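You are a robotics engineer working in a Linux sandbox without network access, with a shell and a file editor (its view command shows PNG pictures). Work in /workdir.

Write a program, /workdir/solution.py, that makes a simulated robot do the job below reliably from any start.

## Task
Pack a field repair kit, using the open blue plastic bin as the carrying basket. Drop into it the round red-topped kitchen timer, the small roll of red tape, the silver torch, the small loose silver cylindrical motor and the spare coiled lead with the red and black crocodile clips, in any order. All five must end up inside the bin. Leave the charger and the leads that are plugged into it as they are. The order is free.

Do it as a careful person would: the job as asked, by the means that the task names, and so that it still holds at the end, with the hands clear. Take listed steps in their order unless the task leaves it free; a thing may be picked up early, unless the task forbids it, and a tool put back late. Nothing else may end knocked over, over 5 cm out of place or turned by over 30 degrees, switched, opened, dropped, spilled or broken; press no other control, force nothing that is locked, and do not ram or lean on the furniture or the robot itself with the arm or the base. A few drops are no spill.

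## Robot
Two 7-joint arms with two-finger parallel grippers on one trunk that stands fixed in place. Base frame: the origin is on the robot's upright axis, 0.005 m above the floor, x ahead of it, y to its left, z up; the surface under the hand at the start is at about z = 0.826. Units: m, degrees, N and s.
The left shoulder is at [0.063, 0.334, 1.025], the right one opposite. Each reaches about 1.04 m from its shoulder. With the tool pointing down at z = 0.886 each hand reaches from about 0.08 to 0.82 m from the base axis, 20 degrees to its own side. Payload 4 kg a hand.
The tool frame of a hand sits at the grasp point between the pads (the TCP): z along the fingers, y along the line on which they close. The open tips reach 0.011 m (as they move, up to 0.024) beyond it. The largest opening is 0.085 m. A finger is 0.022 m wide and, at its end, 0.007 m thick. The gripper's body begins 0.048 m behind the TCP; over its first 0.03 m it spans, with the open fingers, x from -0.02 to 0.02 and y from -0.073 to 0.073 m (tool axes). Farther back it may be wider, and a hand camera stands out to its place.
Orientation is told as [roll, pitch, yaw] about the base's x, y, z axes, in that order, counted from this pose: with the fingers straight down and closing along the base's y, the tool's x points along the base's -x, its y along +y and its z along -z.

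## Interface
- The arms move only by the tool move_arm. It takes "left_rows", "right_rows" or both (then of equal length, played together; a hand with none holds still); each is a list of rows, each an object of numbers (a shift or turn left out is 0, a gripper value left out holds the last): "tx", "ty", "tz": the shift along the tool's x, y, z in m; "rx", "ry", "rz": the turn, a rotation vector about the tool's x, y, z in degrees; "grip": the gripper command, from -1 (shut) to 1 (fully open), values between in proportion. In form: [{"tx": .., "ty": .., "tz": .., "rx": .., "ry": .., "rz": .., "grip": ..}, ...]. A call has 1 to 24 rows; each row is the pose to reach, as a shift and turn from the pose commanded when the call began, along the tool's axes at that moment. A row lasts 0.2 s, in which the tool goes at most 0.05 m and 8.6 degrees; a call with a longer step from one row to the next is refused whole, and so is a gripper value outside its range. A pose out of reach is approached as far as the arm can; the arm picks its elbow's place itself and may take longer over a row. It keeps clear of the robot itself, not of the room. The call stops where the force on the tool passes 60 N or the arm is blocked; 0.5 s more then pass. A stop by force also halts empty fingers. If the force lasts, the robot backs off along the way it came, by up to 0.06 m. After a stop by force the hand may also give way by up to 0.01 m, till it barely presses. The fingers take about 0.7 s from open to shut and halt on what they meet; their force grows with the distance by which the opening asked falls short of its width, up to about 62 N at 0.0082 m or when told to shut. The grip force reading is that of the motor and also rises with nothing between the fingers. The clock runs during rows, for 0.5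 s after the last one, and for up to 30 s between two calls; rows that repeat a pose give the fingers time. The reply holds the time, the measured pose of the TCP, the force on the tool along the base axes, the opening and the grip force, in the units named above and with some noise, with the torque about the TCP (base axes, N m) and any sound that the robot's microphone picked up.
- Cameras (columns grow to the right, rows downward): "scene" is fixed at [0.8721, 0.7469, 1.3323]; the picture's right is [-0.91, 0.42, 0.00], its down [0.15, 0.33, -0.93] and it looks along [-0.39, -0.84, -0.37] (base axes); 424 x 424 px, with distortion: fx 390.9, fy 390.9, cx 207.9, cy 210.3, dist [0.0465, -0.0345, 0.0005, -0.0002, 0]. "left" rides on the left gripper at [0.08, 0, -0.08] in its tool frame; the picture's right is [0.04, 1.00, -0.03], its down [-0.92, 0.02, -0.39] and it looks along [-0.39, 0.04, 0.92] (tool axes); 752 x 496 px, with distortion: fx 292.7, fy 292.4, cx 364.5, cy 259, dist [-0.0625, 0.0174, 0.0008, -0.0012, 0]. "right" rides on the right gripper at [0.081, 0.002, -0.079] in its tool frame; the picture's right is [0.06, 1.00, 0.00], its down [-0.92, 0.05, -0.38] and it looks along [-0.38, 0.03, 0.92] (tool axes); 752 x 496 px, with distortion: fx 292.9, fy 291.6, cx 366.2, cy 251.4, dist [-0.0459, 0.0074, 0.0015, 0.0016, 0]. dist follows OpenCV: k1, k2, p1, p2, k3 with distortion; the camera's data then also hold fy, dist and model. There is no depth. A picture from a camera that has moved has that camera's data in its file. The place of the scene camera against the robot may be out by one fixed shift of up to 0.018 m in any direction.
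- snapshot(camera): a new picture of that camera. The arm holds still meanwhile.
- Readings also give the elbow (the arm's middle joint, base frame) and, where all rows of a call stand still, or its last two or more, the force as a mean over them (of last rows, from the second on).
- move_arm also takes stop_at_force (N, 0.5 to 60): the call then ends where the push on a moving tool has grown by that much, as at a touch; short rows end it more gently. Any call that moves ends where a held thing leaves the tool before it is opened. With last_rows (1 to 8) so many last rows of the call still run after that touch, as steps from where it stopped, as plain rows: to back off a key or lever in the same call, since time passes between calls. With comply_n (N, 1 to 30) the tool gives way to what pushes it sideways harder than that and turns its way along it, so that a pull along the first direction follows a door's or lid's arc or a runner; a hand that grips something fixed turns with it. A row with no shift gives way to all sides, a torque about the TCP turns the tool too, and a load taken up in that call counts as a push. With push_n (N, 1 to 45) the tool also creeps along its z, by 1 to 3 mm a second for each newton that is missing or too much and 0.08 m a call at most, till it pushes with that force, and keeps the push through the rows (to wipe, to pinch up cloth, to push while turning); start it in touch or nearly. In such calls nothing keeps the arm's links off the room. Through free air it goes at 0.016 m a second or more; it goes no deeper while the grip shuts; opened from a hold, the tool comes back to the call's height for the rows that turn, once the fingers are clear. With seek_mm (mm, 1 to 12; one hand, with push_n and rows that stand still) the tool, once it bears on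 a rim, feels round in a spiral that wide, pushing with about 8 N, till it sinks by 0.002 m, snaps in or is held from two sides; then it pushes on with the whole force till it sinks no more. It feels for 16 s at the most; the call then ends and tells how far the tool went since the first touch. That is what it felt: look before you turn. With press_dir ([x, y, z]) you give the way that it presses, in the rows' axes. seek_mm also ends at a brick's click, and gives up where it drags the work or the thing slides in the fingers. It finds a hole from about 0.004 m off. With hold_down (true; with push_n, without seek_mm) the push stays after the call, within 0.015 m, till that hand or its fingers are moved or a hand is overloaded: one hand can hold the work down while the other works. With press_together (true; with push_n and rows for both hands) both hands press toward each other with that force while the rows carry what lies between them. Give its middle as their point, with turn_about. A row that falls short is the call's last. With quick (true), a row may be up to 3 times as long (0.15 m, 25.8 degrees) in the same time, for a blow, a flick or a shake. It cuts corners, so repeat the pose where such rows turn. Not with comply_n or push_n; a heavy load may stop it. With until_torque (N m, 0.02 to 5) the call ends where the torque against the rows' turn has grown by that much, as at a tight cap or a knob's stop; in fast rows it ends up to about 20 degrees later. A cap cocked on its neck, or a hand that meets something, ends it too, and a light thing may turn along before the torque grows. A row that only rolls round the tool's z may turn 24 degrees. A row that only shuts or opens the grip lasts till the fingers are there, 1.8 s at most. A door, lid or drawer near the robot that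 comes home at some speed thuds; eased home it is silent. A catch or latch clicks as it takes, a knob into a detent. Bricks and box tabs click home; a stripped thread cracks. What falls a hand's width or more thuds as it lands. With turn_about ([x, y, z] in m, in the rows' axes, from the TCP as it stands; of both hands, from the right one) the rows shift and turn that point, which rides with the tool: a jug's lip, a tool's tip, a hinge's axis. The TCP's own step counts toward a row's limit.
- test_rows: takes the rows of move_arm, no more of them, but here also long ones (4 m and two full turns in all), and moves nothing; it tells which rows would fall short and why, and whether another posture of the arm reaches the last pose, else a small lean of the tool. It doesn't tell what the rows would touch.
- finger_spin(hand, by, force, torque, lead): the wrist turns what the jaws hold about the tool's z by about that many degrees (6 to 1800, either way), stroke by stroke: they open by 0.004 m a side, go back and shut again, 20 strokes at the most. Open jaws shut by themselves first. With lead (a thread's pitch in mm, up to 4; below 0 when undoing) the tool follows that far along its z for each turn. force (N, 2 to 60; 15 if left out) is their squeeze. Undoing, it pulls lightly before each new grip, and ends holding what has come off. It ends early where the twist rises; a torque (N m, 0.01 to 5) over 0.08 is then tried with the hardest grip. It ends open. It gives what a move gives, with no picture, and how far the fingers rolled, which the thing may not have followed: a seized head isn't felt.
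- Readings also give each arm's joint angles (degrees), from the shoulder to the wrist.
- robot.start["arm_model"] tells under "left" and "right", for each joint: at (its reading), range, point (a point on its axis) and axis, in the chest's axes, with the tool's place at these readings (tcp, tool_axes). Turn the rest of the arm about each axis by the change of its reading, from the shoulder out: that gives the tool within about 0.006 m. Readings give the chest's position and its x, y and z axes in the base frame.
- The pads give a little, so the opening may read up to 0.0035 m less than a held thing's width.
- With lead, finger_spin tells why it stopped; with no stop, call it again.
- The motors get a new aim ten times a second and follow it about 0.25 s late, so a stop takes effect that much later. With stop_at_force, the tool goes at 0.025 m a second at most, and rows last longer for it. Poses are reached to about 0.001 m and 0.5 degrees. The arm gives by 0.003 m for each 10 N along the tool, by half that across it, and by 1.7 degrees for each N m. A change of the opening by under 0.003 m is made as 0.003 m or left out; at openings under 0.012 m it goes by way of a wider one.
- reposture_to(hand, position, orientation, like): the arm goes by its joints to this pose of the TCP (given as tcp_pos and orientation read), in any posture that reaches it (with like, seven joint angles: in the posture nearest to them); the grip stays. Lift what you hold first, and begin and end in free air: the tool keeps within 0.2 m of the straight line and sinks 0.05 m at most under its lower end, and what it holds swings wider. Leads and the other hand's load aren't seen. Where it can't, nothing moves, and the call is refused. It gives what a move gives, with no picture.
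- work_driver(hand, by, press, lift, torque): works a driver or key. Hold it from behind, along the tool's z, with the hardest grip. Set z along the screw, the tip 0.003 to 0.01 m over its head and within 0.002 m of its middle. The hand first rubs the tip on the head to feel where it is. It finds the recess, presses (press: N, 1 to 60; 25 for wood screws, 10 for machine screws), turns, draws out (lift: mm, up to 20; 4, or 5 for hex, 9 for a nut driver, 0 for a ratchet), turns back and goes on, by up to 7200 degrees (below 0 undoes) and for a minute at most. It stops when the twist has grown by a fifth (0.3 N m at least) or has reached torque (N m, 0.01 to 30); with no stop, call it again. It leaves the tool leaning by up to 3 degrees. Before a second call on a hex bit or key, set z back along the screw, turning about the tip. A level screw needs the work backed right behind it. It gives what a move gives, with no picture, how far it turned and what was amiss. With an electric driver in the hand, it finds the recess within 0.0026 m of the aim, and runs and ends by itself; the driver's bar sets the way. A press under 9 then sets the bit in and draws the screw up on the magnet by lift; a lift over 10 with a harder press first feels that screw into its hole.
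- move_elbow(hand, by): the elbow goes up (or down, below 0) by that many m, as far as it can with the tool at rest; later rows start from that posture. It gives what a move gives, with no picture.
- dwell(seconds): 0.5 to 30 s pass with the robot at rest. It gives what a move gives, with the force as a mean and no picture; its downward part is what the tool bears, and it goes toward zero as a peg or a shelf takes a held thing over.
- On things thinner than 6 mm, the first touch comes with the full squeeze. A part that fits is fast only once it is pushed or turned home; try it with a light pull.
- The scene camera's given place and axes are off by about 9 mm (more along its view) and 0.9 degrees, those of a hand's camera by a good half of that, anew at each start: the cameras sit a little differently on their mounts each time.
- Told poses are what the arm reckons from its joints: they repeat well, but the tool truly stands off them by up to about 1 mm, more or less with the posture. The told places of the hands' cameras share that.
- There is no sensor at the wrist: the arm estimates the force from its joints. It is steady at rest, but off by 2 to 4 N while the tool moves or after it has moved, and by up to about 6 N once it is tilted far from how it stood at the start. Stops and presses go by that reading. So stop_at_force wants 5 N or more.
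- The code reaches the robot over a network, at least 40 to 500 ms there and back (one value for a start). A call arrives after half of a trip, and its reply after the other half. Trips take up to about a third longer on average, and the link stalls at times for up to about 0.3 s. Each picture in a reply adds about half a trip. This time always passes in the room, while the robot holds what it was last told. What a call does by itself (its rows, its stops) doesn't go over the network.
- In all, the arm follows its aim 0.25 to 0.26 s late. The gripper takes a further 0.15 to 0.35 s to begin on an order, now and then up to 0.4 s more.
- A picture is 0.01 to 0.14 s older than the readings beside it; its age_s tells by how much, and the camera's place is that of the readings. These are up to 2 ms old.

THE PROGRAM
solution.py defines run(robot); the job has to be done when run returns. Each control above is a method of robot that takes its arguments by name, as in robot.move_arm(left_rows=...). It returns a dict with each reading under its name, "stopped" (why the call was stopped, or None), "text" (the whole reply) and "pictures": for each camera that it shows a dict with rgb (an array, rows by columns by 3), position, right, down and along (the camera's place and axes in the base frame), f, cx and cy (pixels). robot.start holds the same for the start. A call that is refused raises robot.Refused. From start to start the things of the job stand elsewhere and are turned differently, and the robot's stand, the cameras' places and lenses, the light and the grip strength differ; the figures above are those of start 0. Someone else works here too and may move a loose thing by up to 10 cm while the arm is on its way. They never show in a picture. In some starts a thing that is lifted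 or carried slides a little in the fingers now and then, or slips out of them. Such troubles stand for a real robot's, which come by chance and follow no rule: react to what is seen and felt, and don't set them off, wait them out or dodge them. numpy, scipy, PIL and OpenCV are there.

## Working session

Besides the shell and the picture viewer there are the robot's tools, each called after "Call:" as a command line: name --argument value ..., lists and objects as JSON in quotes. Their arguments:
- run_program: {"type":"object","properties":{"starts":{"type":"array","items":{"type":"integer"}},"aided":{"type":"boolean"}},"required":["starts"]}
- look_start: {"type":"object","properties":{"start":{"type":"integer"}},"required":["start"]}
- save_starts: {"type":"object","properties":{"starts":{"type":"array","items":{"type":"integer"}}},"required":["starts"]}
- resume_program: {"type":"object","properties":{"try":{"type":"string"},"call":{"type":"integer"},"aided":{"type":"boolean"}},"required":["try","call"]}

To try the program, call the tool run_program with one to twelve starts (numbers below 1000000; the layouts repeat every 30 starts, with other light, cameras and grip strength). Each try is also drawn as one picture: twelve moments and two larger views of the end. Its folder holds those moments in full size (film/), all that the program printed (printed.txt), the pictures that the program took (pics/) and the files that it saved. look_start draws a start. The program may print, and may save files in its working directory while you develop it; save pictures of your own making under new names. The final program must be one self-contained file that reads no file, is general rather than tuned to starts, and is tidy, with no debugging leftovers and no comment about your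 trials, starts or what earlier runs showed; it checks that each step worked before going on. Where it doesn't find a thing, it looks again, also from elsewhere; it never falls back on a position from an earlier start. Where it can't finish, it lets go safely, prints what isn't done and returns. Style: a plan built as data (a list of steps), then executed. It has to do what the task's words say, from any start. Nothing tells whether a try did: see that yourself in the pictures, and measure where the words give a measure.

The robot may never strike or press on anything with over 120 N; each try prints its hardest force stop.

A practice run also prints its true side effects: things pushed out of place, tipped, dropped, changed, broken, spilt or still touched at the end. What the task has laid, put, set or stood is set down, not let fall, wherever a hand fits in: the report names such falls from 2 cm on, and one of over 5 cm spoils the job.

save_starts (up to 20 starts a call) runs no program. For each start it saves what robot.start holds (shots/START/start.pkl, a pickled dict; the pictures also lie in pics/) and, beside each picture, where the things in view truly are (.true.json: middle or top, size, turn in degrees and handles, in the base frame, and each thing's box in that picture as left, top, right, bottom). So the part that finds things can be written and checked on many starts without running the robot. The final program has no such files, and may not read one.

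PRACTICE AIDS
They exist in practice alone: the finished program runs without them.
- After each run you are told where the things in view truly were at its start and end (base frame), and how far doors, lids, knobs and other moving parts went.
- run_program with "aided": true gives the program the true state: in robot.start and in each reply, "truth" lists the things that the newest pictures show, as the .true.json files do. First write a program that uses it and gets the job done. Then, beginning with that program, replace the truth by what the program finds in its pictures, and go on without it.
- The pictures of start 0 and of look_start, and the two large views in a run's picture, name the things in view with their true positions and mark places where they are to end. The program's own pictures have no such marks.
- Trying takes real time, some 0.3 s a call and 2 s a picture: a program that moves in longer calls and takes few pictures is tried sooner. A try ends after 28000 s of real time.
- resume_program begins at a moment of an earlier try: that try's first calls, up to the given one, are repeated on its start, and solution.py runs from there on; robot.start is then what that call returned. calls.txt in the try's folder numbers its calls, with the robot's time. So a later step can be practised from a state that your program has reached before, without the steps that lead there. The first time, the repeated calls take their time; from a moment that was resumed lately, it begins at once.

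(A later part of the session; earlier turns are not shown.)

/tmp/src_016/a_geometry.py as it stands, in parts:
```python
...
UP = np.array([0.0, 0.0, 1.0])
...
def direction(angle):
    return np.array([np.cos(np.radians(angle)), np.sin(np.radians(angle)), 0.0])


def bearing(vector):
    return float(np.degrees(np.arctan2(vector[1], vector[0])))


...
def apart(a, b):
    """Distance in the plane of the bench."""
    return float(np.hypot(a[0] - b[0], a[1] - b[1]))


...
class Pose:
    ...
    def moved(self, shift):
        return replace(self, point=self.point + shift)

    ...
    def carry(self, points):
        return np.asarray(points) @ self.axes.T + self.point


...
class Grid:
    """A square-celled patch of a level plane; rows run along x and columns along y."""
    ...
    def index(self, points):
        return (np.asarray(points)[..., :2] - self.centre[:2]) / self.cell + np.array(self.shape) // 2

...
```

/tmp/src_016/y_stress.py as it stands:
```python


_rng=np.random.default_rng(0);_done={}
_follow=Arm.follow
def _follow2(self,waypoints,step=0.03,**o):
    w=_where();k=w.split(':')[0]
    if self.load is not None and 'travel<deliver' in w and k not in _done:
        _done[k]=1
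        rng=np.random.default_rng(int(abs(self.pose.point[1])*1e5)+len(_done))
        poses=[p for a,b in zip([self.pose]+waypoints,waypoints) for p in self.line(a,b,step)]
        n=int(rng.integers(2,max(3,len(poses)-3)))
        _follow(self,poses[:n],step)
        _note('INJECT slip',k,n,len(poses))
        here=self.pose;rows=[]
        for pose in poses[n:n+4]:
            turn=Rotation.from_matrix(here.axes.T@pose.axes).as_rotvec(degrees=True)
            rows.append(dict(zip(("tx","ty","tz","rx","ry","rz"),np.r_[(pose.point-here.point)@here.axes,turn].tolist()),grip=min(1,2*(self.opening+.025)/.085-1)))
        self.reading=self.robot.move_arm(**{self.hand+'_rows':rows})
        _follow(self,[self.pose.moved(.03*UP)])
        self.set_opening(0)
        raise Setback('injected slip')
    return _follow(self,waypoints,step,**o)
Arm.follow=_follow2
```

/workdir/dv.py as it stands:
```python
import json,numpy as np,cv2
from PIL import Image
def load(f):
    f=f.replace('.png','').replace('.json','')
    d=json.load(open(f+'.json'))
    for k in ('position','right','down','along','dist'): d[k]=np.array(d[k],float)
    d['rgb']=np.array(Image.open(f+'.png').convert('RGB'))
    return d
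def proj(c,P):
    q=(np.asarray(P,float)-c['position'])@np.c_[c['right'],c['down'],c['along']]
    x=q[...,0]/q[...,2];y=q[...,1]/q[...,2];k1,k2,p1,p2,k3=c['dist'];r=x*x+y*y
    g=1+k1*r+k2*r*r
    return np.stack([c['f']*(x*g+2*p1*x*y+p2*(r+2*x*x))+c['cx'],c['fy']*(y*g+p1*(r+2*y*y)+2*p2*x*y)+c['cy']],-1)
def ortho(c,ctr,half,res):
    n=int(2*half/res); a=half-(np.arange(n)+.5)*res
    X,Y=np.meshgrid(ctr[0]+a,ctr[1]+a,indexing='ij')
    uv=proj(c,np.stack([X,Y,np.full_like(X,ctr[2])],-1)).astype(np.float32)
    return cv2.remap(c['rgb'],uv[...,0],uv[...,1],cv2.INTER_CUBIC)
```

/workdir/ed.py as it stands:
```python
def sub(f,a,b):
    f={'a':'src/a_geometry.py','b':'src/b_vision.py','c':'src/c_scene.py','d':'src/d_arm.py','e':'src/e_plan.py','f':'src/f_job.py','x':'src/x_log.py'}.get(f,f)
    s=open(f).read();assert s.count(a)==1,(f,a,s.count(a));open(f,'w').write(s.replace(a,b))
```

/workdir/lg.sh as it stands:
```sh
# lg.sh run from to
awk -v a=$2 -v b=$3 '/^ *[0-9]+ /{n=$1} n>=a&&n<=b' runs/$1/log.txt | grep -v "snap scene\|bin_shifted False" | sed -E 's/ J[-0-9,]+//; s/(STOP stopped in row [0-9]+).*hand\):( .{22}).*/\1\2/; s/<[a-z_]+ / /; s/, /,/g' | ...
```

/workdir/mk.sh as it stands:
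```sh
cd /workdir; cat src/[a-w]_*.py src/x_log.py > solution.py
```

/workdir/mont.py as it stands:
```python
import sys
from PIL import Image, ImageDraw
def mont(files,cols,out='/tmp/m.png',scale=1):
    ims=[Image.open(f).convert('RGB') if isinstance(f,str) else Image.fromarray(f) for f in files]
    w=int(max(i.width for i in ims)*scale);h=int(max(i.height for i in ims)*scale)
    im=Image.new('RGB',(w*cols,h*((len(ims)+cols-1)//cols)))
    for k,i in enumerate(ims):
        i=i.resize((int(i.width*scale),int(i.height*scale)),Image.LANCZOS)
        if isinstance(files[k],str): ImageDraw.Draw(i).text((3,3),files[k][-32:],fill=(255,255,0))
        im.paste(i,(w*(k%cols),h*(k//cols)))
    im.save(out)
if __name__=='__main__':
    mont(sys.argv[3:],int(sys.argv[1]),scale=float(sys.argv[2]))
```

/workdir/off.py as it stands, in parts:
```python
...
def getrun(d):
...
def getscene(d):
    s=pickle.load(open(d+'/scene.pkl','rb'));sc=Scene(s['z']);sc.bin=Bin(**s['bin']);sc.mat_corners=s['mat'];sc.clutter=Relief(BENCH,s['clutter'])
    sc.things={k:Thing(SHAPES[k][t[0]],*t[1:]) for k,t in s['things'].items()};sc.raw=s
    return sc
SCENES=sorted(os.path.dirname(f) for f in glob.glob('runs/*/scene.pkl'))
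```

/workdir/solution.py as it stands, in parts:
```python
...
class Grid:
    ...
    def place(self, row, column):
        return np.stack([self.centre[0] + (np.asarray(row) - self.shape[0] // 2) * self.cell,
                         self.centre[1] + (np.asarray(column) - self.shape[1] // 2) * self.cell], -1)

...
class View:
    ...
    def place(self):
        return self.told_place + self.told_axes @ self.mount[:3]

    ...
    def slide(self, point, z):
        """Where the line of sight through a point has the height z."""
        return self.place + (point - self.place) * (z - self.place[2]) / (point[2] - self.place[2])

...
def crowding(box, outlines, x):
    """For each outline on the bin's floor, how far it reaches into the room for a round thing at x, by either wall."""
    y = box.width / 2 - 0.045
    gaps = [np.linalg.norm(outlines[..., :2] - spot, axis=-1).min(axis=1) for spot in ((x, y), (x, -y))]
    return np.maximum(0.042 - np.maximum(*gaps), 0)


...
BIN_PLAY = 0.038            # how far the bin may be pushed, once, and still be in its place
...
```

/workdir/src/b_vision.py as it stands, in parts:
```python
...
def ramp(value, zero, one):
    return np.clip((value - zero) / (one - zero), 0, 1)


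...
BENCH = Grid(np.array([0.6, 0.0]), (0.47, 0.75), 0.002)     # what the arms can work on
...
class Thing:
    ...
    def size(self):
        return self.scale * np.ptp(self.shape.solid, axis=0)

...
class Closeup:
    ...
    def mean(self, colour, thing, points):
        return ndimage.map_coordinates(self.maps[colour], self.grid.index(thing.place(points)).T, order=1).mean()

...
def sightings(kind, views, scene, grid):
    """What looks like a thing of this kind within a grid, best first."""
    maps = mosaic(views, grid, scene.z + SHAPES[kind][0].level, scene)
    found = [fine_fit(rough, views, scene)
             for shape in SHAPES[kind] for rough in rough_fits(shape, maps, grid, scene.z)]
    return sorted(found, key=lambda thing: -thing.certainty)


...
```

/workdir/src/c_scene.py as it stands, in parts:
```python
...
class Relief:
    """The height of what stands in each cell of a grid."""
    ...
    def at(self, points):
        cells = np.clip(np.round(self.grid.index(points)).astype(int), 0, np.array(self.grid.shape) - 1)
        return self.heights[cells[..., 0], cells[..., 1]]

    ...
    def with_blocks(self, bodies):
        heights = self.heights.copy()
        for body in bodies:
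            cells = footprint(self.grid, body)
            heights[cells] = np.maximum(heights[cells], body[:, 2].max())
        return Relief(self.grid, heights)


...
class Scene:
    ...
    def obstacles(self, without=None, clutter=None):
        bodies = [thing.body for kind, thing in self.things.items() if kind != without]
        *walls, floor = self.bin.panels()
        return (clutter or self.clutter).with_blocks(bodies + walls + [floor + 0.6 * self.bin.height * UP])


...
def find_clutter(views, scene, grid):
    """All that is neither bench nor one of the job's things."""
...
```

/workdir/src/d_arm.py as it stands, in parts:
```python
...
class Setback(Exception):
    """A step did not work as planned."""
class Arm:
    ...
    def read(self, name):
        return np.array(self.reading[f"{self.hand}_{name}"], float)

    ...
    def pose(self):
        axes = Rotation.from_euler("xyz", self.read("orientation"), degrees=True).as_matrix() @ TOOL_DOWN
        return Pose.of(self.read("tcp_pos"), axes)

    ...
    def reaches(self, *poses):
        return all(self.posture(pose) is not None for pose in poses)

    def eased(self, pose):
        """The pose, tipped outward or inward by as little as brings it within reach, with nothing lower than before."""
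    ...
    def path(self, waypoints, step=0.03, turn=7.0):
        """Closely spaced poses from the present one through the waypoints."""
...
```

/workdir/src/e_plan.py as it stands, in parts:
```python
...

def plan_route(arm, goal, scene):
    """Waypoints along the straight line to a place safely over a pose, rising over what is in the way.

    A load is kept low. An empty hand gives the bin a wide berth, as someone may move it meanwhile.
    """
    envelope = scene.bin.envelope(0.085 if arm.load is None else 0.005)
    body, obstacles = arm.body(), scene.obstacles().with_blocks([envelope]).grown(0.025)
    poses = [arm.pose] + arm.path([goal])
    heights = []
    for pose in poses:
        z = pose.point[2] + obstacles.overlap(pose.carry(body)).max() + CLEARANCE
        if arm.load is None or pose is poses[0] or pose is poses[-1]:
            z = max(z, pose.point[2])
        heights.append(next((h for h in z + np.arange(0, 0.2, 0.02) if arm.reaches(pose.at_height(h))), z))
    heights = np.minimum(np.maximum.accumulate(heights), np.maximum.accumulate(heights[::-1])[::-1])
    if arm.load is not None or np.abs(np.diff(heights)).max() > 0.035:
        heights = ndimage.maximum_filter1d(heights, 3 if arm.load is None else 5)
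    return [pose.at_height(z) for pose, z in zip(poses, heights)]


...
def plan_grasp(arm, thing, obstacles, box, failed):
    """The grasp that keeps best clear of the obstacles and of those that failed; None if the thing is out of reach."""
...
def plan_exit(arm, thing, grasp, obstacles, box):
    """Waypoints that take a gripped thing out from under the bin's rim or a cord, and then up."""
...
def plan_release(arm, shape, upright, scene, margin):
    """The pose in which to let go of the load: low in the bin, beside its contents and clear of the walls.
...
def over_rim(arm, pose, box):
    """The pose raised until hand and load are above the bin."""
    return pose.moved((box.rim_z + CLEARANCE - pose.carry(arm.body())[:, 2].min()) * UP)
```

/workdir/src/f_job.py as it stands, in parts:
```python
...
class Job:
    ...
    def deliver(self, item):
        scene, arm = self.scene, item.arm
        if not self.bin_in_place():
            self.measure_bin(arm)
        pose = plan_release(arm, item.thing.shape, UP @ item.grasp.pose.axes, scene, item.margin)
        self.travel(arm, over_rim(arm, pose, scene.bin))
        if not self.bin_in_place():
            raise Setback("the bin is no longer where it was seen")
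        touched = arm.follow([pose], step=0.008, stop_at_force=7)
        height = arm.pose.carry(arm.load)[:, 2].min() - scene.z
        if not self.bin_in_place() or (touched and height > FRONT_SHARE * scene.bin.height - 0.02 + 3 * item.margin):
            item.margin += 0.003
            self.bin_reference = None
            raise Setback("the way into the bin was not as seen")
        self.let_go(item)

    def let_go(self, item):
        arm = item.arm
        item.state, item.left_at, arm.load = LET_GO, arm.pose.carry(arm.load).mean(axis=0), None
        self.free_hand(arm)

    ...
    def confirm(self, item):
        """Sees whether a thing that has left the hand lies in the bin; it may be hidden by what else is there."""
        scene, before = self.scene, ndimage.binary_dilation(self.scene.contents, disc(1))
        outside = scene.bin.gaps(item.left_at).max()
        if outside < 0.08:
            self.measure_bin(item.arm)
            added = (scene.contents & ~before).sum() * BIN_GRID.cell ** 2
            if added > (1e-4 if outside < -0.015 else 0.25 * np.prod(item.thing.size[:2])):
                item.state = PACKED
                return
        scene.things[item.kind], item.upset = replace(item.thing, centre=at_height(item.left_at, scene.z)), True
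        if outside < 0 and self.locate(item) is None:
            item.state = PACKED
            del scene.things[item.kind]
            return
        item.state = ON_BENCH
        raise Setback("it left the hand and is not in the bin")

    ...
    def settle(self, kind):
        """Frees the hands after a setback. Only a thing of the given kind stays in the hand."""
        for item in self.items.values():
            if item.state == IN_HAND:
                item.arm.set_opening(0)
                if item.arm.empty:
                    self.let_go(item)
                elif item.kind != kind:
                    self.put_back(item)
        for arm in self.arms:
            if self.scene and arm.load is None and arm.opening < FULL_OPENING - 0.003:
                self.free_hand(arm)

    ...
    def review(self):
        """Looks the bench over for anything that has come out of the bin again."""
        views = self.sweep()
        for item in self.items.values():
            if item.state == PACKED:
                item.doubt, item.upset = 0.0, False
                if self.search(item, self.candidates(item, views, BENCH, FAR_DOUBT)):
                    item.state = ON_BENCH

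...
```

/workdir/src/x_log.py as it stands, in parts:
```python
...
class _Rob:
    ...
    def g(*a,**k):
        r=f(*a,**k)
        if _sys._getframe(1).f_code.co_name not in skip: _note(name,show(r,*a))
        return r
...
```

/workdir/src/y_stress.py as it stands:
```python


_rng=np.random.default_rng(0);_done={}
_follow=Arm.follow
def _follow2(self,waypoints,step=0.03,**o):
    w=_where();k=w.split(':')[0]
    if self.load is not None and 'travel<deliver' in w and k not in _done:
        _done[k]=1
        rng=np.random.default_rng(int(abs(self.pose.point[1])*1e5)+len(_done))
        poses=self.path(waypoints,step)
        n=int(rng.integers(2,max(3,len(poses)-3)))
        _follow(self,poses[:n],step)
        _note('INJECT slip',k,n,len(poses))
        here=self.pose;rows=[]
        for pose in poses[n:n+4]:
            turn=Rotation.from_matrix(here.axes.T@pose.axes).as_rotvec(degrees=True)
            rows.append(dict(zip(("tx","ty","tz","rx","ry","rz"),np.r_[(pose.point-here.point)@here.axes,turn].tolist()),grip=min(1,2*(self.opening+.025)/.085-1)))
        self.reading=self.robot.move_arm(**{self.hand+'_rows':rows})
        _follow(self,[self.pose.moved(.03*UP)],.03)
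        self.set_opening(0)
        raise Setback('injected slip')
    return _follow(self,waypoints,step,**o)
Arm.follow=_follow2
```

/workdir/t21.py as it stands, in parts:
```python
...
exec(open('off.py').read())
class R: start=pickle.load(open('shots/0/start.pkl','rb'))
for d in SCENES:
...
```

View /tmp/m.png

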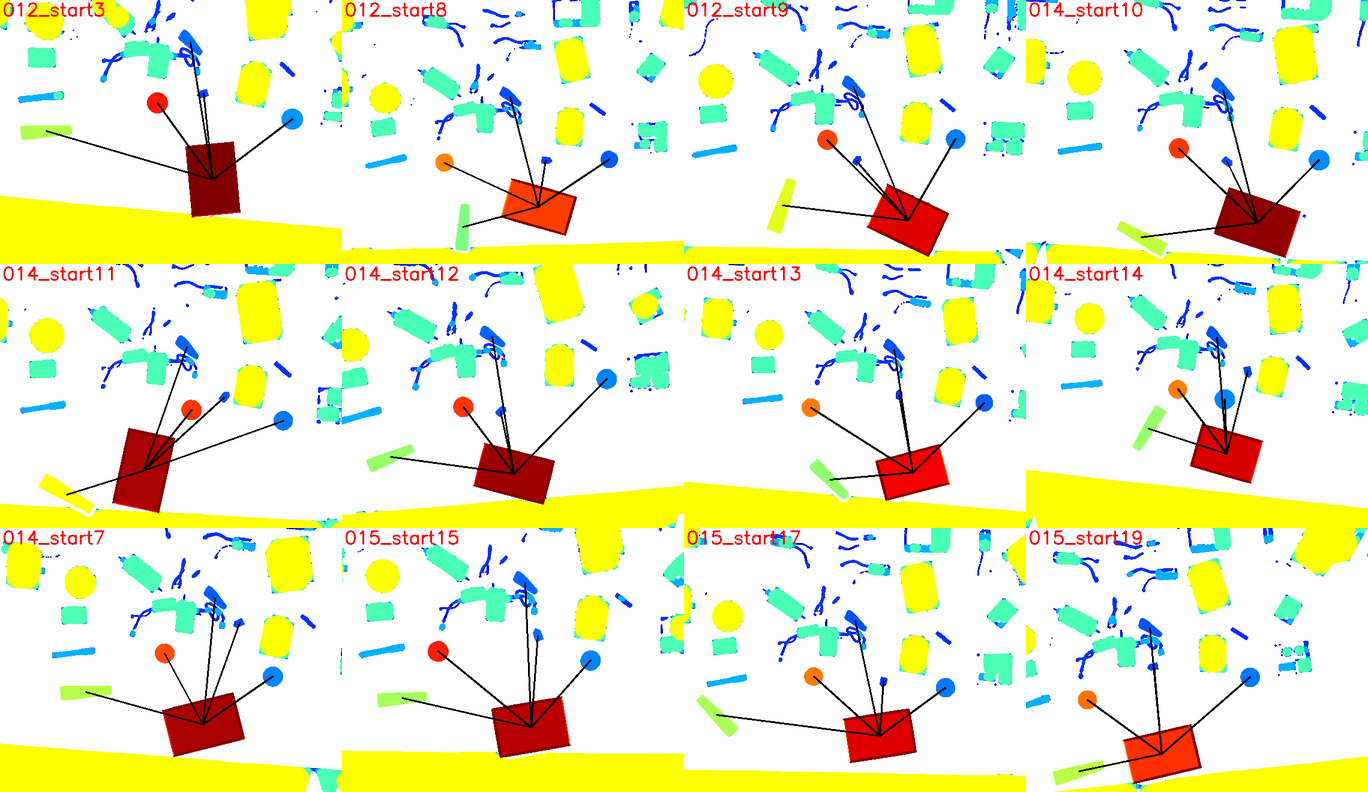

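```bash
cd /workdir && python --version && PYTHONPATH=. python - <<'EOF'
from ed import sub
sub('e','''def plan_route(arm, goal, scene):
    """Waypoints along the straight line to a place safely over a pose, rising over what is in the way.
''','''def plan_detour(arm, goal, scene):
    """A pose on or beside the straight way, by which a load stays over bare bench as far as it can."""
    bare = scene.clutter.with_blocks([thing.body for thing in scene.things.values()]).heights < scene.z + 0.004
    toll = Relief(BENCH, 1 + 12 * ramp(BENCH.cell * ndimage.distance_transform_edt(bare), 0.06, 0.01) ** 2)
    start, middle = arm.pose, arm.load.mean(axis=0)
    across = direction(bearing(goal.point - start.point) + 90)
    reach = max(apart(arm.shoulder, start.point), apart(arm.shoulder, goal.point)) + 0.001

    def cost(via):
        legs = [(end.carry(middle), via.carry(middle)) for end in (start, goal)]
        return sum(apart(*leg) * toll.at(np.linspace(*leg)).mean() for leg in legs)

    vias = [pose.moved(aside * across) for pose in arm.path([goal]) for aside in np.linspace(-0.16, 0.16, 17)]
    return min((via for via in vias if apart(arm.shoulder, via.point) < reach), key=cost)


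def plan_route(arm, goal, scene):
    """Waypoints to a place safely over a pose, rising over what is in the way.
''')
sub('e','''    poses = [arm.pose] + arm.path([goal])
''','''    poses = [arm.pose] + arm.path([goal] if arm.load is None else [plan_detour(arm, goal, scene), goal])
''')
sub('f','''            if added > (1e-4 if outside < -0.015 else 0.25 * np.prod(item.thing.size[:2])):
''','''            if added > (0.3 * np.prod(item.thing.size[:2]) if item.upset else 1e-4):
''')
sub('f','''            raise Setback("the way into the bin was not as seen")
        self.let_go(item)
''','''            raise Setback("the way into the bin was not as seen")
        item.upset = False
        self.let_go(item)
''')
sub('f','''                if item.arm.empty:
                    self.let_go(item)
''','''                if item.arm.empty:
                    item.upset = True
                    self.let_go(item)
''')
sub('f','''                item.doubt, item.upset = 0.0, False
''','''                item.doubt = 0.0
''')
EOF
cat > t24.py <<'EOF'
# detours
exec(open('off.py').read())
class R: start=pickle.load(open('shots/0/start.pkl','rb'))
o=[];done=set()
for d in SCENES:
    k=int(d.split('start')[1])%30
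    if k in done: continue
    done.add(k)
    V,T=getrun(d);sc=getscene(d)
    v=next(v for v in V[20:] if v.tag.startswith('lead'))
    th=sightings('lead',[v],sc,Grid(sc.things['lead'].centre,(.2,.2),.002))[0];sc.things={'lead':th,'motor':sc.things['motor']}
    ob=sc.obstacles('lead',find_clutter([v],sc,Grid(th.centre,(.2,.2),.001)))
    h=sc.obstacles().heights-sc.z
    im=np.ascontiguousarray(cv2.applyColorMap(np.clip(h/0.08*255,0,255).astype(np.uint8),cv2.COLORMAP_JET)[...,::-1]);im[h<.002]=255
    class A(Arm): pose=None;opening=None
    arm=A(R,v.hand);g=plan_grasp(arm,th,ob,sc.bin,[]);arm.pose=g.pose.moved(.002*UP);arm.opening=g.width;arm.load=(th.body-arm.pose.point)@arm.pose.axes
    w=plan_exit(arm,th,g,ob,sc.bin);arm.pose=arm.eased(w[2]);del sc.things['lead']
    goal=over_rim(arm,plan_release(arm,th.shape,UP@g.pose.axes,sc,.004),sc.bin)
    t0=time.time();r=plan_route(arm,goal,sc);t0=time.time()-t0
    P=np.array([p.carry(arm.load.mean(0)) for p in r])
    cv2.polylines(im,[np.round(BENCH.index(P)[:,::-1]).astype(np.int32)],False,(0,0,0),2)
    print(d[5:],'%.2fs'%t0,'unreach',sum(not arm.reaches(arm.eased(p)) for p in r),'eased',sum(not arm.reaches(p) for p in r),np.round(100*(P[:,2]-sc.z)).astype(int))
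    im=np.ascontiguousarray(im[::-1,::-1][20:440,230:600]);cv2.putText(im,d[5:],(4,26),0,1,(255,0,0),2)
    o.append(im)
mont(o,6,scale=.6)
EOF
python t24.py
```

```text
Python 3.13.15
012_start3 0.07s unreach 0 eased 0 [ 6  6  6  7  7  9  9  9  9  9  9  9 15 15 17 17 18 18 18 18 18 18]
012_start8 0.06s unreach 0 eased 0 [ 5  5  5  5  5  5  5  6  6  6  6 14 14 15 15 15 15 15]
012_start9 0.07s unreach 0 eased 0 [ 5  5  5  5  5  6  6  9  9  9  9  9 12 16 16 16 16 16 16 16 16]
014_start10 0.07s unreach 0 eased 0 [ 5  5  5  5  5  6  9  9  9  9  9  9  9  9 13 17 17 17 17 17 17 17 17]
014_start11 0.06s unreach 0 eased 0 [ 6  6  6  6  9  9  9  9  9  9  9 10 13 17 17 17 17 17 17 17 17]
014_start12 0.07s unreach 0 eased 0 [ 5  5  5  5  6  6  6  6  6  6  6  6  6  6  8 10 15 16 18 18 18 18 19]
014_start13 0.07s unreach 0 eased 0 [ 5  5  5  5  5  5  6  6  7  7  7  7  7 15 15 15 15 15 15 15]
014_start14 0.07s unreach 0 eased 0 [ 5  5  5  5  6  6  6  6  6  6  8  9 15 16 16 16 16 16 16]
014_start7 0.08s unreach 0 eased 0 [ 7  7  7  7  7  7  7  7  7  8 11 12 16 16 16 16 16 16 16 16 16 16]
015_start15 0.08s unreach 0 eased 0 [ 6  6  6  6  6  9  9  9  9  9  9  9  9  9 10 12 14 16 16 16 16 16 16 16 17]
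015_start17 0.07s unreach 0 eased 0 [ 7  7  7  7  7  7  7  9 16 16 16 16 16 16 16 16]
015_start19 0.07s unreach 0 eased 0 [ 6  6  6  6  8  8  8  8  8  8  8  8  8 14 14 14 14 14 14 14 14 14]
015_start34 0.07s unreach 0 eased 0 [ 5  5  5  5  5  5  5  5  5  5  5  5 14 14 14 14 14 14 14]
016_start2 0.07s unreach 0 eased 0 [ 5  5  5  5  5  5  5  6  6  6  6  6  6  6  8 15 16 16 16 16 17 17]
016_start35 0.07s unreach 0 eased 0 [ 5  5  5  5  5  5  5  5  5  5 10 15 16 16 16 16 16 16 16 16 16]
016_start36 0.06s unreach 0 eased 0 [ 7  7  7  7  7  7  7 12 16 16 16 17 17 17 17 17 17]
```

View /tmp/m.png

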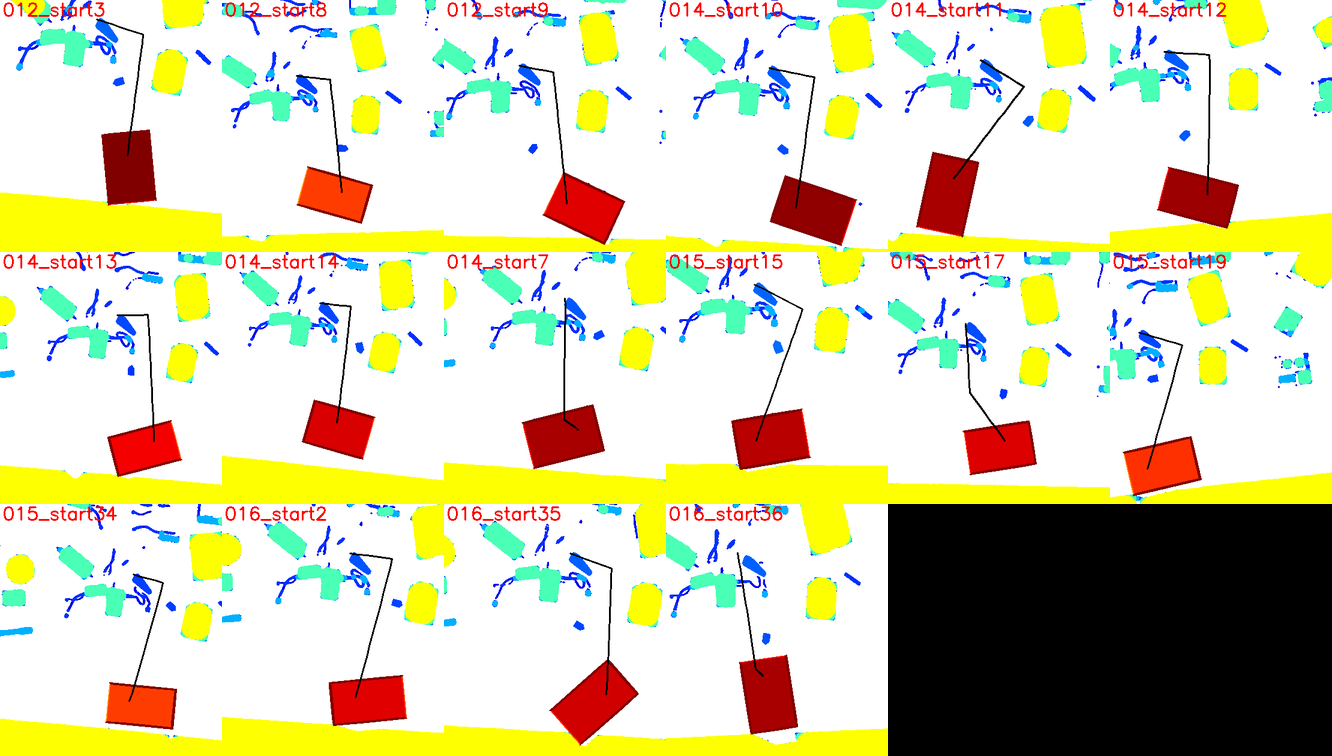

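```bash
cd /workdir && PYTHONPATH=. python - <<'EOF'
from ed import sub
sub('e',"1 + 12 * ramp(BENCH.cell * ndimage.distance_transform_edt(bare), 0.06, 0.01) ** 2)","1 + 30 * ramp(BENCH.cell * ndimage.distance_transform_edt(bare), 0.06, 0) ** 3)")
sub('e',"apart(arm.shoulder, goal.point)) + 0.001","apart(arm.shoulder, goal.point)) + 0.005")
sub('e',"for pose in arm.path([goal]) for aside in np.linspace(-0.16, 0.16, 17)]","for pose in [start] + arm.path([goal]) for aside in np.arange(-8, 9) * 0.02]")
EOF
python t24.py | cut -c1-50
```

```text
012_start3 0.07s unreach 0 eased 0 [ 6  6  6  7  7
012_start8 0.06s unreach 0 eased 0 [ 5  5  5  6  6
012_start9 0.07s unreach 0 eased 0 [ 5  5  5  5  5
014_start10 0.07s unreach 0 eased 0 [ 5  5  5  5  
014_start11 0.06s unreach 0 eased 0 [ 6  6  6  6  
014_start12 0.07s unreach 0 eased 0 [ 5  5  5  6  
014_start13 0.07s unreach 0 eased 0 [ 5  5  5  5  
014_start14 0.06s unreach 0 eased 0 [ 5  5  5  5  
014_start7 0.08s unreach 0 eased 0 [ 5  5  5  5  5
015_start15 0.07s unreach 0 eased 0 [ 6  6  6  6  
015_start17 0.06s unreach 0 eased 0 [ 5  5  5  5  
015_start19 0.07s unreach 0 eased 0 [ 6  6  6  6  
015_start34 0.06s unreach 0 eased 0 [ 5  5  5  5  
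016_start2 0.07s unreach 0 eased 0 [ 5  5  5  5  5
016_start35 0.07s unreach 0 eased 0 [ 5  5  5  5  
016_start36 0.07s unreach 0 eased 0 [ 5  5  5  5  
```

View /tmp/m.png

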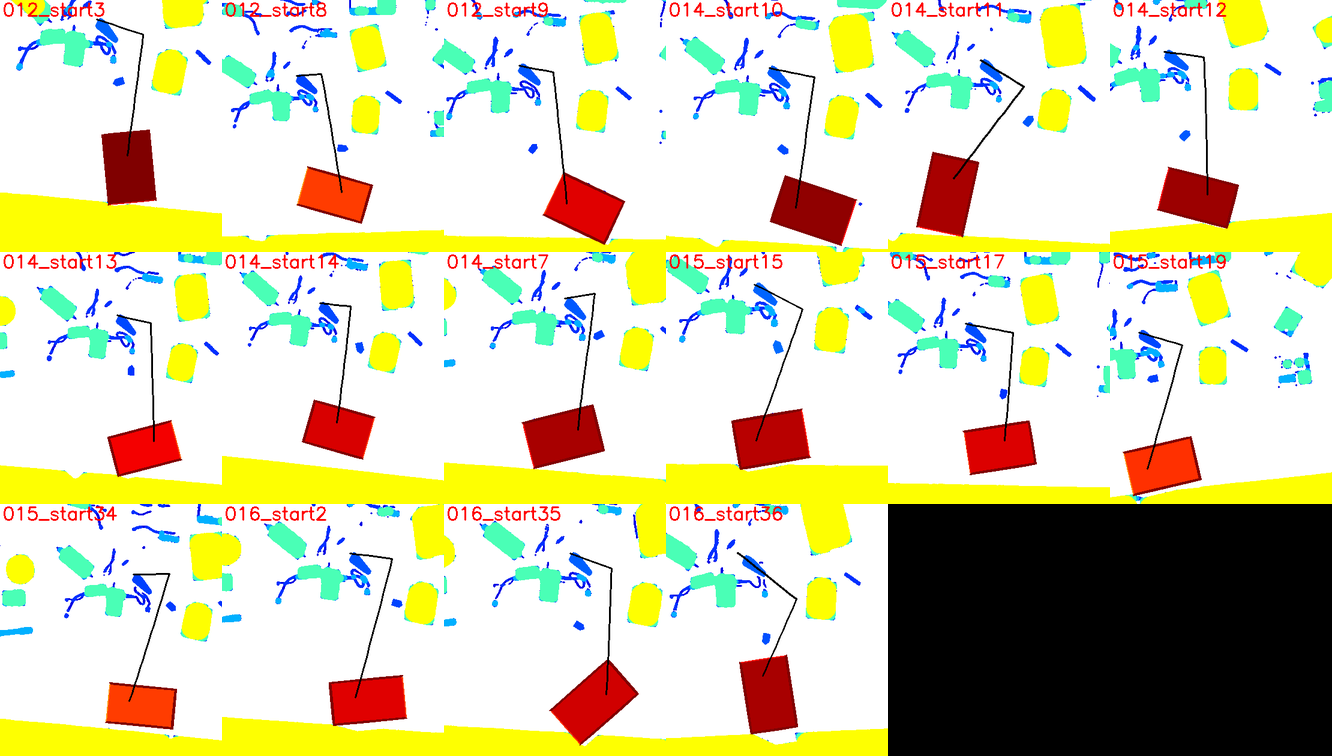

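```bash
cd /workdir && grep -h -A2 "travel<deliver" runs/01[4-9]*/log.txt runs/020*/log.txt | grep "~" | sed -E 's/\[.*\] yaw[-0-9.]+//' | sort | uniq -c | awk '{printf "%s; ", $0}' | tr -s ' '; echo; grep -h "left the tool" runs/0*/log.txt | sed -E 's/ J[-0-9,]+//' | cut -c1-150; awk 'length>120{print FILENAME": "FNR": "length}' src/[a-w]_*.py
```

```text
 3 ~ crocodile clip lead tilt0; 3 ~ crocodile clip lead tilt1; 2 ~ crocodile clip lead tilt10; 1 ~ crocodile clip lead tilt12; 2 ~ crocodile clip lead tilt13; 1 ~ crocodile clip lead tilt150; 3 ~ crocodile clip lead tilt16; 1 ~ crocodile clip lead tilt171; 1 ~ crocodile clip lead tilt172; 1 ~ crocodile clip lead tilt174; 1 ~ crocodile clip lead tilt176; 1 ~ crocodile clip lead tilt177; 3 ~ crocodile clip lead tilt18; 3 ~ crocodile clip lead tilt19; 3 ~ crocodile clip lead tilt2; 1 ~ crocodile clip lead tilt22; 2 ~ crocodile clip lead tilt24; 1 ~ crocodile clip lead tilt25; 2 ~ crocodile clip lead tilt26; 1 ~ crocodile clip lead tilt27; 1 ~ crocodile clip lead tilt31; 1 ~ crocodile clip lead tilt32; 2 ~ crocodile clip lead tilt33; 1 ~ crocodile clip lead tilt35; 1 ~ crocodile clip lead tilt41; 2 ~ crocodile clip lead tilt6; 2 ~ crocodile clip lead tilt7; 1 ~ crocodile clip lead tilt8; 1 ~ crocodile clip lead tilt82; 2 ~ crocodile clip lead tilt9; 18 ~ insulating tape tilt0; 3 ~ insulating tape tilt1; 4 ~ insulating tape tilt10; 1 ~ insulating tape tilt12; 4 ~ insulating tape tilt13; 2 ~ insulating tape tilt16; 1 ~ insulating tape tilt17; 2 ~ insulating tape tilt18; 2 ~ insulating tape tilt19; 2 ~ insulating tape tilt22; 1 ~ insulating tape tilt23; 1 ~ insulating tape tilt24; 1 ~ insulating tape tilt26; 1 ~ insulating tape tilt31; 1 ~ insulating tape tilt36; 2 ~ insulating tape tilt4; 2 ~ insulating tape tilt5; 1 ~ insulating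 tape tilt8; 1 ~ insulating tape tilt90; 29 ~ kitchen timer tilt0; 2 ~ kitchen timer tilt1; 1 ~ kitchen timer tilt180; 4 ~ kitchen timer tilt4; 5 ~ kitchen timer tilt5; 2 ~ kitchen timer tilt7; 3 ~ kitchen timer tilt8; 2 ~ kitchen timer tilt90; 1 ~ kitchen timer tilt92; 1 ~ kitchen timer tilt95; 2 ~ kitchen timer tilt98; 6 ~ parts bin tilt0; 6 ~ spare flywheel motor tilt0; 3 ~ spare flywheel motor tilt10; 1 ~ spare flywheel motor tilt11; 1 ~ spare flywheel motor tilt114; 1 ~ spare flywheel motor tilt13; 1 ~ spare flywheel motor tilt14; 1 ~ spare flywheel motor tilt15; 1 ~ spare flywheel motor tilt159; 3 ~ spare flywheel motor tilt16; 1 ~ spare flywheel motor tilt160; 1 ~ spare flywheel motor tilt17; 1 ~ spare flywheel motor tilt180; 2 ~ spare flywheel motor tilt19; 2 ~ spare flywheel motor tilt2; 1 ~ spare flywheel motor tilt21; 1 ~ spare flywheel motor tilt22; 1 ~ spare flywheel motor tilt23; 1 ~ spare flywheel motor tilt25; 1 ~ spare flywheel motor tilt26; 1 ~ spare flywheel motor tilt27; 2 ~ spare flywheel motor tilt3; 1 ~ spare flywheel motor tilt5; 2 ~ spare flywheel motor tilt7; 4 ~ spare flywheel motor tilt8; 1 ~ spare flywheel motor tilt82; 1 ~ spare flywheel motor tilt83; 2 ~ spare flywheel motor tilt9; 1 ~ spare flywheel motor tilt90; 6 ~ torch tilt0; 3 ~ torch tilt1; 3 ~ torch tilt10; 1 ~ torch tilt105; 3 ~ torch tilt108; 1 ~ torch tilt109; 3 ~ torch tilt11; 1 ~ torch tilt112; 1 ~ torch tilt126; 2 ~ torch tilt13; 2 ~ torch tilt14; 1 ~ torch tilt143; 1 ~ torch tilt15; 1 ~ torch tilt17; 1 ~ torch tilt173; 1 ~ torch tilt174; 1 ~ torch tilt18; 4 ~ torch tilt19; 1 ~ torch tilt2; 1 ~ torch tilt20; 1 ~ torch tilt24; 2 ~ torch tilt25; 2 ~ torch tilt26; 2 ~ torch tilt3; 2 ~ torch tilt36; 2 ~ torch tilt38; 1 ~ torch tilt46; 1 ~ torch tilt5; 1 ~ torch tilt53; 1 ~ torch tilt64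; 1 ~ torch tilt7; 1 ~ torch tilt70; 1 ~ torch tilt71; 4 ~ torch tilt72; 1 ~ torch tilt75; 1 ~ torch tilt76; 1 ~ torch tilt9; 
106 move right tape:travel<deliver<pack t271 p[0.471, -0.351, 0.887] o0.0015 g0 F[-0.3, -2.5, 0.0] STOP stopped in row 7 (right hand): the held thing 
111 move right lead:grip<pack t288 p[0.855, -0.128, 0.871] o0.0000 g55 F[1.5, -0.9, 3.8] STOP stopped in row 1 (right hand): the held thing left the t
133 move right lead:grip<pack t333 p[0.862, -0.151, 0.875] o0.0000 g52 F[-1.2, -2.0, 1.8] STOP stopped in row 2 (right hand): the held thing left the 
 79 move left timer:travel<deliver<pack t160 p[0.672, 0.006, 1.035] o0.0160 g0 F[0.1, -1.3, 0.6] STOP stopped in row 7 (left hand): the held thing lef
113 move right tape:travel<deliver<pack t251 p[0.51, -0.321, 0.934] o0.0320 g2 F[-1.1, -1.0, 0.8] STOP stopped in row 9 (right hand): the held thing l
 57 move left torch:travel<deliver<pack t129 p[0.474, 0.234, 0.924] o0.0000 g20 F[0.0, 0.7, 0.1] STOP stopped in row 8 (left hand): the held thing lef
 75 move left torch:travel<deliver<pack t164 p[0.424, 0.005, 1.051] o0.0000 g21 F[0.2, 0.1, 0.8] STOP stopped in row 18 (left hand): the held thing le
 91 move left torch:deliver<pack t226 p[0.351, -0.17, 0.911] o0.0000 g35 F[0.3, 0.1, 0.9] STOP stopped in row 7 (left hand): the held thing left the t
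100 move right torch:travel<deliver<_deliver2 t266 p[0.414, -0.158, 0.927] o0.0000 g35 F[-0.2, -0.6, -2.2] STOP stopped in row 7 (right hand): the hel
145 move right timer:travel<_deliver2<pack t374 p[0.508, -0.116, 0.878] o0.0248 g1 F[-1.5, -1.1, -0.1] STOP stopped in row 7 (right hand): the held th
242 move right lead:travel<deliver<_deliver2 t530 p[0.464, -0.236, 1.044] o0.0000 g16 F[0.5, -2.8, 0.2] STOP stopped in row 9 (right hand): the held t
192 move right lead:travel<deliver<_deliver2 t494 p[0.423, -0.075, 0.92] o0.0000 g30 F[2.1, -0.7, -0.3] STOP stopped in row 10 (right hand): the held 
 64 move left torch:travel<deliver<pack t152 p[0.472, 0.211, 0.949] o0.0000 g39 F[1.6, 0.1, -0.9] STOP stopped in row 6 (left hand): the held thing le
 81 move left torch:travel<deliver<pack t183 p[0.432, 0.046, 1.051] o0.0000 g42 F[0.8, -1.0, -1.2] STOP stopped in row 14 (left hand): the held thing 
 62 move left torch:pick<pack t154 p[0.358, 0.092, 0.823] o0.0000 g40 F[-0.7, 0.2, -1.9] STOP stopped in row 8 (left hand): the held thing left the to
142 move left timer:travel<deliver<pack t312 p[0.548, 0.029, 0.849] o0.0000 g31 F[-0.7, -0.9, -0.8] STOP stopped in row 5 (left hand): the held thing 
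238 move right lead:travel<deliver<pack t493 p[0.583, 0.076, 0.991] o0.0000 g21 F[0.2, 1.9, -1.1] STOP stopped in row 3 (right hand): the held thing l
569 move right tape:travel<deliver<pack t1177 p[0.444, -0.316, 0.995] o0.0147 g2 F[-2.6, -0.7, 0.8] STOP stopped in row 7 (right hand): the held thing
src/e_plan.py: 180: 121
src/f_job.py: 134: 122
```

```bash
cd /workdir && PYTHONPATH=. python - <<'EOF'
from ed import sub
sub('a','''    def slide(self, point, z):
        """Where the line of sight through a point has the height z."""
        return self.place + (point - self.place) * (z - self.place[2]) / (point[2] - self.place[2])

''','')
sub('e','''            cost += 2.5 * crowding(box, outlines, box.length / 2 - 0.06) + crowding(box, outlines, 0.07 - box.length / 2)
''','''            front, back = box.length / 2 - 0.06, 0.07 - box.length / 2
            cost += 2.5 * crowding(box, outlines, front) + crowding(box, outlines, back)
''')
sub('f','''        self.scene.bin, self.bin_reference, self.bin_pushed = replace(box, centre=box.centre - BIN_PLAY * out), None, True
''','''        self.scene.bin = replace(box, centre=box.centre - BIN_PLAY * out)
        self.bin_reference, self.bin_pushed = None, True
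''')
EOF
sh mk.sh; cat src/y_stress.py >> solution.py; python -c "import solution"; python -m pyflakes --version
```

```text
python3.13: No module named pyflakes
```

Call:
run_program --starts '[36,37,39,42]' --aided true

```text
start 36: the program ran to its end; ended at 672 s after 341 calls; force stops 0; side effects: none; picture: runs/021_start36/film.png
truly, at the start (base frame, m): crocodile clip lead middle [0.824, -0.002, 0.87], turned -87.0 degrees; parts bin middle [0.396, -0.051, 0.925], turned 99.0 degrees; torch middle [0.482, 0.261, 0.884], turned -81.0 degrees; kitchen timer middle [0.594, 0.231, 0.881], turned 7.0 degrees; insulating tape middle [0.642, -0.36, 0.873], turned 38.0 degrees; spare flywheel motor middle [0.58, -0.042, 0.871], turned -8.0 degrees; timer dial middle [0.594, 0.231, 0.913], turned to 0.0 degrees (shut 0.0, open 355.0)
truly, at the end (base frame, m): crocodile clip lead middle [0.333, -0.045, 0.891], turned -89.0 degrees; parts bin middle [0.396, -0.051, 0.925], turned 99.0 degrees; torch middle [0.397, -0.097, 0.887], turned 8.0 degrees; kitchen timer middle [0.445, -0.024, 0.882], turned 112.0 degrees; insulating tape middle [0.366, -0.042, 0.874], turned 115.0 degrees; spare flywheel motor middle [0.365, -0.058, 0.896], turned -33.0 degrees; marker pen middle [0.57, 0.457, 0.872], turned -75.0 degrees; rev button middle [0.651, -0.561, 0.892], slid to -0.0 (shut 0.0, open 0.002); right flywheel middle [0.703, -0.542, 0.91], turned to 0.0 degrees (shut 0.0, open 360.0); left flywheel middle [0.702, -0.499, 0.91], turned to 0.0 degrees (shut 0.0, open 360.0)
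truly, parts that move: timer dial turns from 0 (shut) to 355 (open) degrees: 0 at the start, 0 to 1.9 on the way, 0.7 at the end; rev button slides from 0 (shut) to 2 (open) mm: -0 at the start, -0 to -0 on the way, -0 at the end; right flywheel turns from 0 (shut) to 360 (open) degrees: 0 at the start, 0 to 0 on the way, 0 at the end; left flywheel turns from 0 (shut) to 360 (open) degrees: 0 at the start, 0 to 0 on the way, 0 at the end; charger start button slides from 0 (shut) to 2 (open) mm: -0 at the start, -0 to -0 on the way, -0 at the end; charge current dial turns from 0 (shut) to 250 (open) degrees: 50 at the start, 50 to 50 on the way, 50 at the end; cell button slides from 0 (shut) to 2 (open) mm: -0 at the start, -0 to -0 on the way, -0 at the end; upper feed lip turns from 0 (shut) to 10 (open) degrees: -0 at the start, -0 to -0 on the way, -0 at the end
pack torch - it is no longer seen at its place
pack torch - the fingers no longer hold it
pack torch - it left the hand and is not in the bin
pack timer - the fingers no longer hold it
pack timer - it left the hand and is not in the bin
pack tape - injected slip
pack tape - it left the hand and is not in the bin
pack lead - injected slip
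pack lead - it left the hand and is not in the bin
pack motor - injected slip
All five things are in the bin.

start 37: the program ran to its end; ended at 959 s after 424 calls; force stops 0; side effects: none; picture: runs/021_start37/film.png
truly, at the start (base frame, m): crocodile clip lead middle [0.842, -0.148, 0.844], turned -95.0 degrees; parts bin middle [0.417, -0.109, 0.9], turned -166.0 degrees; torch middle [0.524, 0.283, 0.856], turned 93.0 degrees; kitchen timer middle [0.653, 0.021, 0.855], turned 113.0 degrees; insulating tape middle [0.576, -0.34, 0.847], turned -45.0 degrees; spare flywheel motor middle [0.754, -0.225, 0.844], turned -65.0 degrees; timer dial middle [0.653, 0.021, 0.886], turned to 0.0 degrees (shut 0.0, open 355.0); dart magazine middle [0.703, -0.35, 0.848], turned -100.0 degrees
truly, at the end (base frame, m): crocodile clip lead middle [0.442, -0.098, 0.845], turned 139.0 degrees; parts bin middle [0.417, -0.104, 0.9], turned -166.0 degrees; torch middle [0.432, -0.017, 0.899], turned 103.0 degrees; kitchen timer middle [0.431, -0.143, 0.856], turned 30.0 degrees; insulating tape middle [0.384, -0.061, 0.848], turned 88.0 degrees; spare flywheel motor middle [0.495, -0.151, 0.848], turned -85.0 degrees; rev button middle [0.608, -0.664, 0.866], slid to -0.0 (shut 0.0, open 0.002); left flywheel middle [0.664, -0.61, 0.884], turned to 0.0 degrees (shut 0.0, open 360.0); right flywheel middle [0.661, -0.651, 0.884], turned to 0.0 degrees (shut 0.0, open 360.0)
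truly, parts that move: timer dial turns from 0 (shut) to 355 (open) degrees: 0 at the start, 0 to 0.2 on the way, 0.2 at the end; rev button slides from 0 (shut) to 2 (open) mm: -0 at the start, -0 to -0 on the way, -0 at the end; left flywheel turns from 0 (shut) to 360 (open) degrees: 0 at the start, 0 to 0 on the way, 0 at the end; right flywheel turns from 0 (shut) to 360 (open) degrees: 0 at the start, 0 to 0 on the way, 0 at the end; cell button slides from 0 (shut) to 2 (open) mm: -0 at the start, -0 to -0 on the way, -0 at the end; charger start button slides from 0 (shut) to 2 (open) mm: -0 at the start, -0 to -0 on the way, -0 at the end; charge current dial turns from 0 (shut) to 250 (open) degrees: 50 at the start, 50 to 50 on the way, 50 at the end; magazine follower slides from 0 (shut) to 68 (open) mm: -0 at the start, -0 to -0 on the way, -0 at the end
pack torch - it is no longer seen at its place
pack torch - injected slip
pack timer - injected slip
pack timer - it left the hand and is not in the bin
pack tape - injected slip
pack tape - it left the hand and is not in the bin
pack lead - it was not found within reach
pack lead - it was not found within reach
pack lead - injected slip
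pack lead - it left the hand and is not in the bin
pack lead - it is no longer seen at its place
pack motor - it is no longer seen at its place
pack motor - injected slip
All five things are in the bin.

start 39: the program ran to its end; ended at 607 s after 293 calls; force stops 0; side effects: none; picture: runs/021_start39/film.png
truly, at the start (base frame, m): crocodile clip lead middle [0.782, 0.007, 0.832], turned -91.0 degrees; parts bin middle [0.337, -0.177, 0.885], turned 155.0 degrees; torch middle [0.387, 0.242, 0.846], turned 160.0 degrees; kitchen timer middle [0.605, 0.093, 0.843], turned 61.0 degrees; insulating tape middle [0.607, -0.335, 0.835], turned -68.0 degrees; spare flywheel motor middle [0.536, -0.007, 0.832], turned 140.0 degrees; timer dial middle [0.605, 0.093, 0.875], turned to 0.0 degrees (shut 0.0, open 355.0)
truly, at the end (base frame, m): crocodile clip lead middle [0.424, -0.234, 0.856], turned -121.0 degrees; parts bin middle [0.381, -0.232, 0.885], turned 154.0 degrees; torch middle [0.386, -0.228, 0.848], turned 36.0 degrees; kitchen timer middle [0.372, -0.172, 0.844], turned 157.0 degrees; insulating tape middle [0.388, -0.283, 0.836], turned -95.0 degrees; spare flywheel motor middle [0.474, -0.183, 0.842], turned -108.0 degrees; rev button middle [0.58, -0.523, 0.854], slid to -0.0 (shut 0.0, open 0.002); marker pen middle [0.565, 0.466, 0.835], turned -79.0 degrees; right flywheel middle [0.632, -0.508, 0.872], turned to 0.0 degrees (shut 0.0, open 360.0); left flywheel middle [0.633, -0.466, 0.872], turned to 0.0 degrees (shut 0.0, open 360.0)
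truly, parts that move: timer dial turns from 0 (shut) to 355 (open) degrees: 0 at the start, 0 to 0.2 on the way, 0.2 at the end; rev button slides from 0 (shut) to 2 (open) mm: -0 at the start, -0 to -0 on the way, -0 at the end; right flywheel turns from 0 (shut) to 360 (open) degrees: 0 at the start, 0 to 0 on the way, 0 at the end; left flywheel turns from 0 (shut) to 360 (open) degrees: 0 at the start, 0 to 0 on the way, 0 at the end; charger start button slides from 0 (shut) to 2 (open) mm: -0 at the start, -0 to -0 on the way, -0 at the end; charge current dial turns from 0 (shut) to 250 (open) degrees: 50 at the start, 50 to 50 on the way, 50 at the end; cell button slides from 0 (shut) to 2 (open) mm: -0 at the start, -0 to -0 on the way, -0 at the end; magazine follower slides from 0 (shut) to 68 (open) mm: -0 at the start, -0 to -0 on the way, -0 at the end
pack torch - injected slip
pack torch - it left the hand and is not in the bin
pack timer - injected slip
pack timer - it left the hand and is not in the bin
pack tape - injected slip
pack tape - it left the hand and is not in the bin
pack lead - injected slip
pack motor - injected slip
All five things are in the bin.

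start 42: the program ran to its end; ended at 730 s after 337 calls; force stops 0; side effects: none; picture: runs/021_start42/film.png
truly, at the start (base frame, m): crocodile clip lead middle [0.831, 0.07, 0.858], turned -85.0 degrees; parts bin middle [0.373, -0.002, 0.914], turned 165.0 degrees; torch middle [0.427, 0.406, 0.869], turned 112.0 degrees; kitchen timer middle [0.595, 0.167, 0.869], turned 149.0 degrees; insulating tape middle [0.687, -0.312, 0.861], turned 87.0 degrees; spare flywheel motor middle [0.582, 0.039, 0.859], turned 135.0 degrees; timer dial middle [0.595, 0.167, 0.901], turned to 0.0 degrees (shut 0.0, open 355.0); yellow pack main plug middle [0.662, 0.326, 0.855], turned 76.0 degrees; charge current dial middle [0.724, 0.158, 0.884], turned to 50.0 degrees (shut 0.0, open 250.0); marker pen middle [0.564, 0.51, 0.86], turned -73.0 degrees
truly, at the end (base frame, m): parts bin middle [0.373, -0.002, 0.914], turned 165.0 degrees; torch middle [0.401, -0.008, 0.873], turned 75.0 degrees; kitchen timer middle [0.349, 0.043, 0.87], turned -58.0 degrees; spare flywheel motor middle [0.395, 0.096, 0.86], turned -152.0 degrees; marker pen middle [0.564, 0.51, 0.86], turned -73.0 degrees
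truly, parts that move: timer dial turns from 0 (shut) to 355 (open) degrees: 0 at the start, 0 to 0 on the way, 0 at the end; charge current dial turns from 0 (shut) to 250 (open) degrees: 50 at the start, 50 to 50 on the way, 50 at the end; cell button slides from 0 (shut) to 2 (open) mm: -0 at the start, -0 to -0 on the way, -0 at the end; rev button slides from 0 (shut) to 2 (open) mm: -0 at the start, -0 to -0 on the way, -0 at the end; charger start button slides from 0 (shut) to 2 (open) mm: -0 at the start, -0 to -0 on the way, -0 at the end; left flywheel turns from 0 (shut) to 360 (open) degrees: 0 at the start, 0 to 0 on the way, 0 at the end; right flywheel turns from 0 (shut) to 360 (open) degrees: 0 at the start, 0 to 0 on the way, 0 at the end; magazine follower slides from 0 (shut) to 69 (open) mm: -0 at the start, -0 to -0 on the way, -0 at the end
pack torch - it is no longer seen at its place
pack torch - injected slip
pack torch - it left the hand and is not in the bin
pack timer - injected slip
pack timer - it left the hand and is not in the bin
pack tape - injected slip
pack tape - it left the hand and is not in the bin
pack lead - injected slip
pack lead - it left the hand and is not in the bin
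pack motor - injected slip
pack motor - it left the hand and is not in the bin
All five things are in the bin.
```

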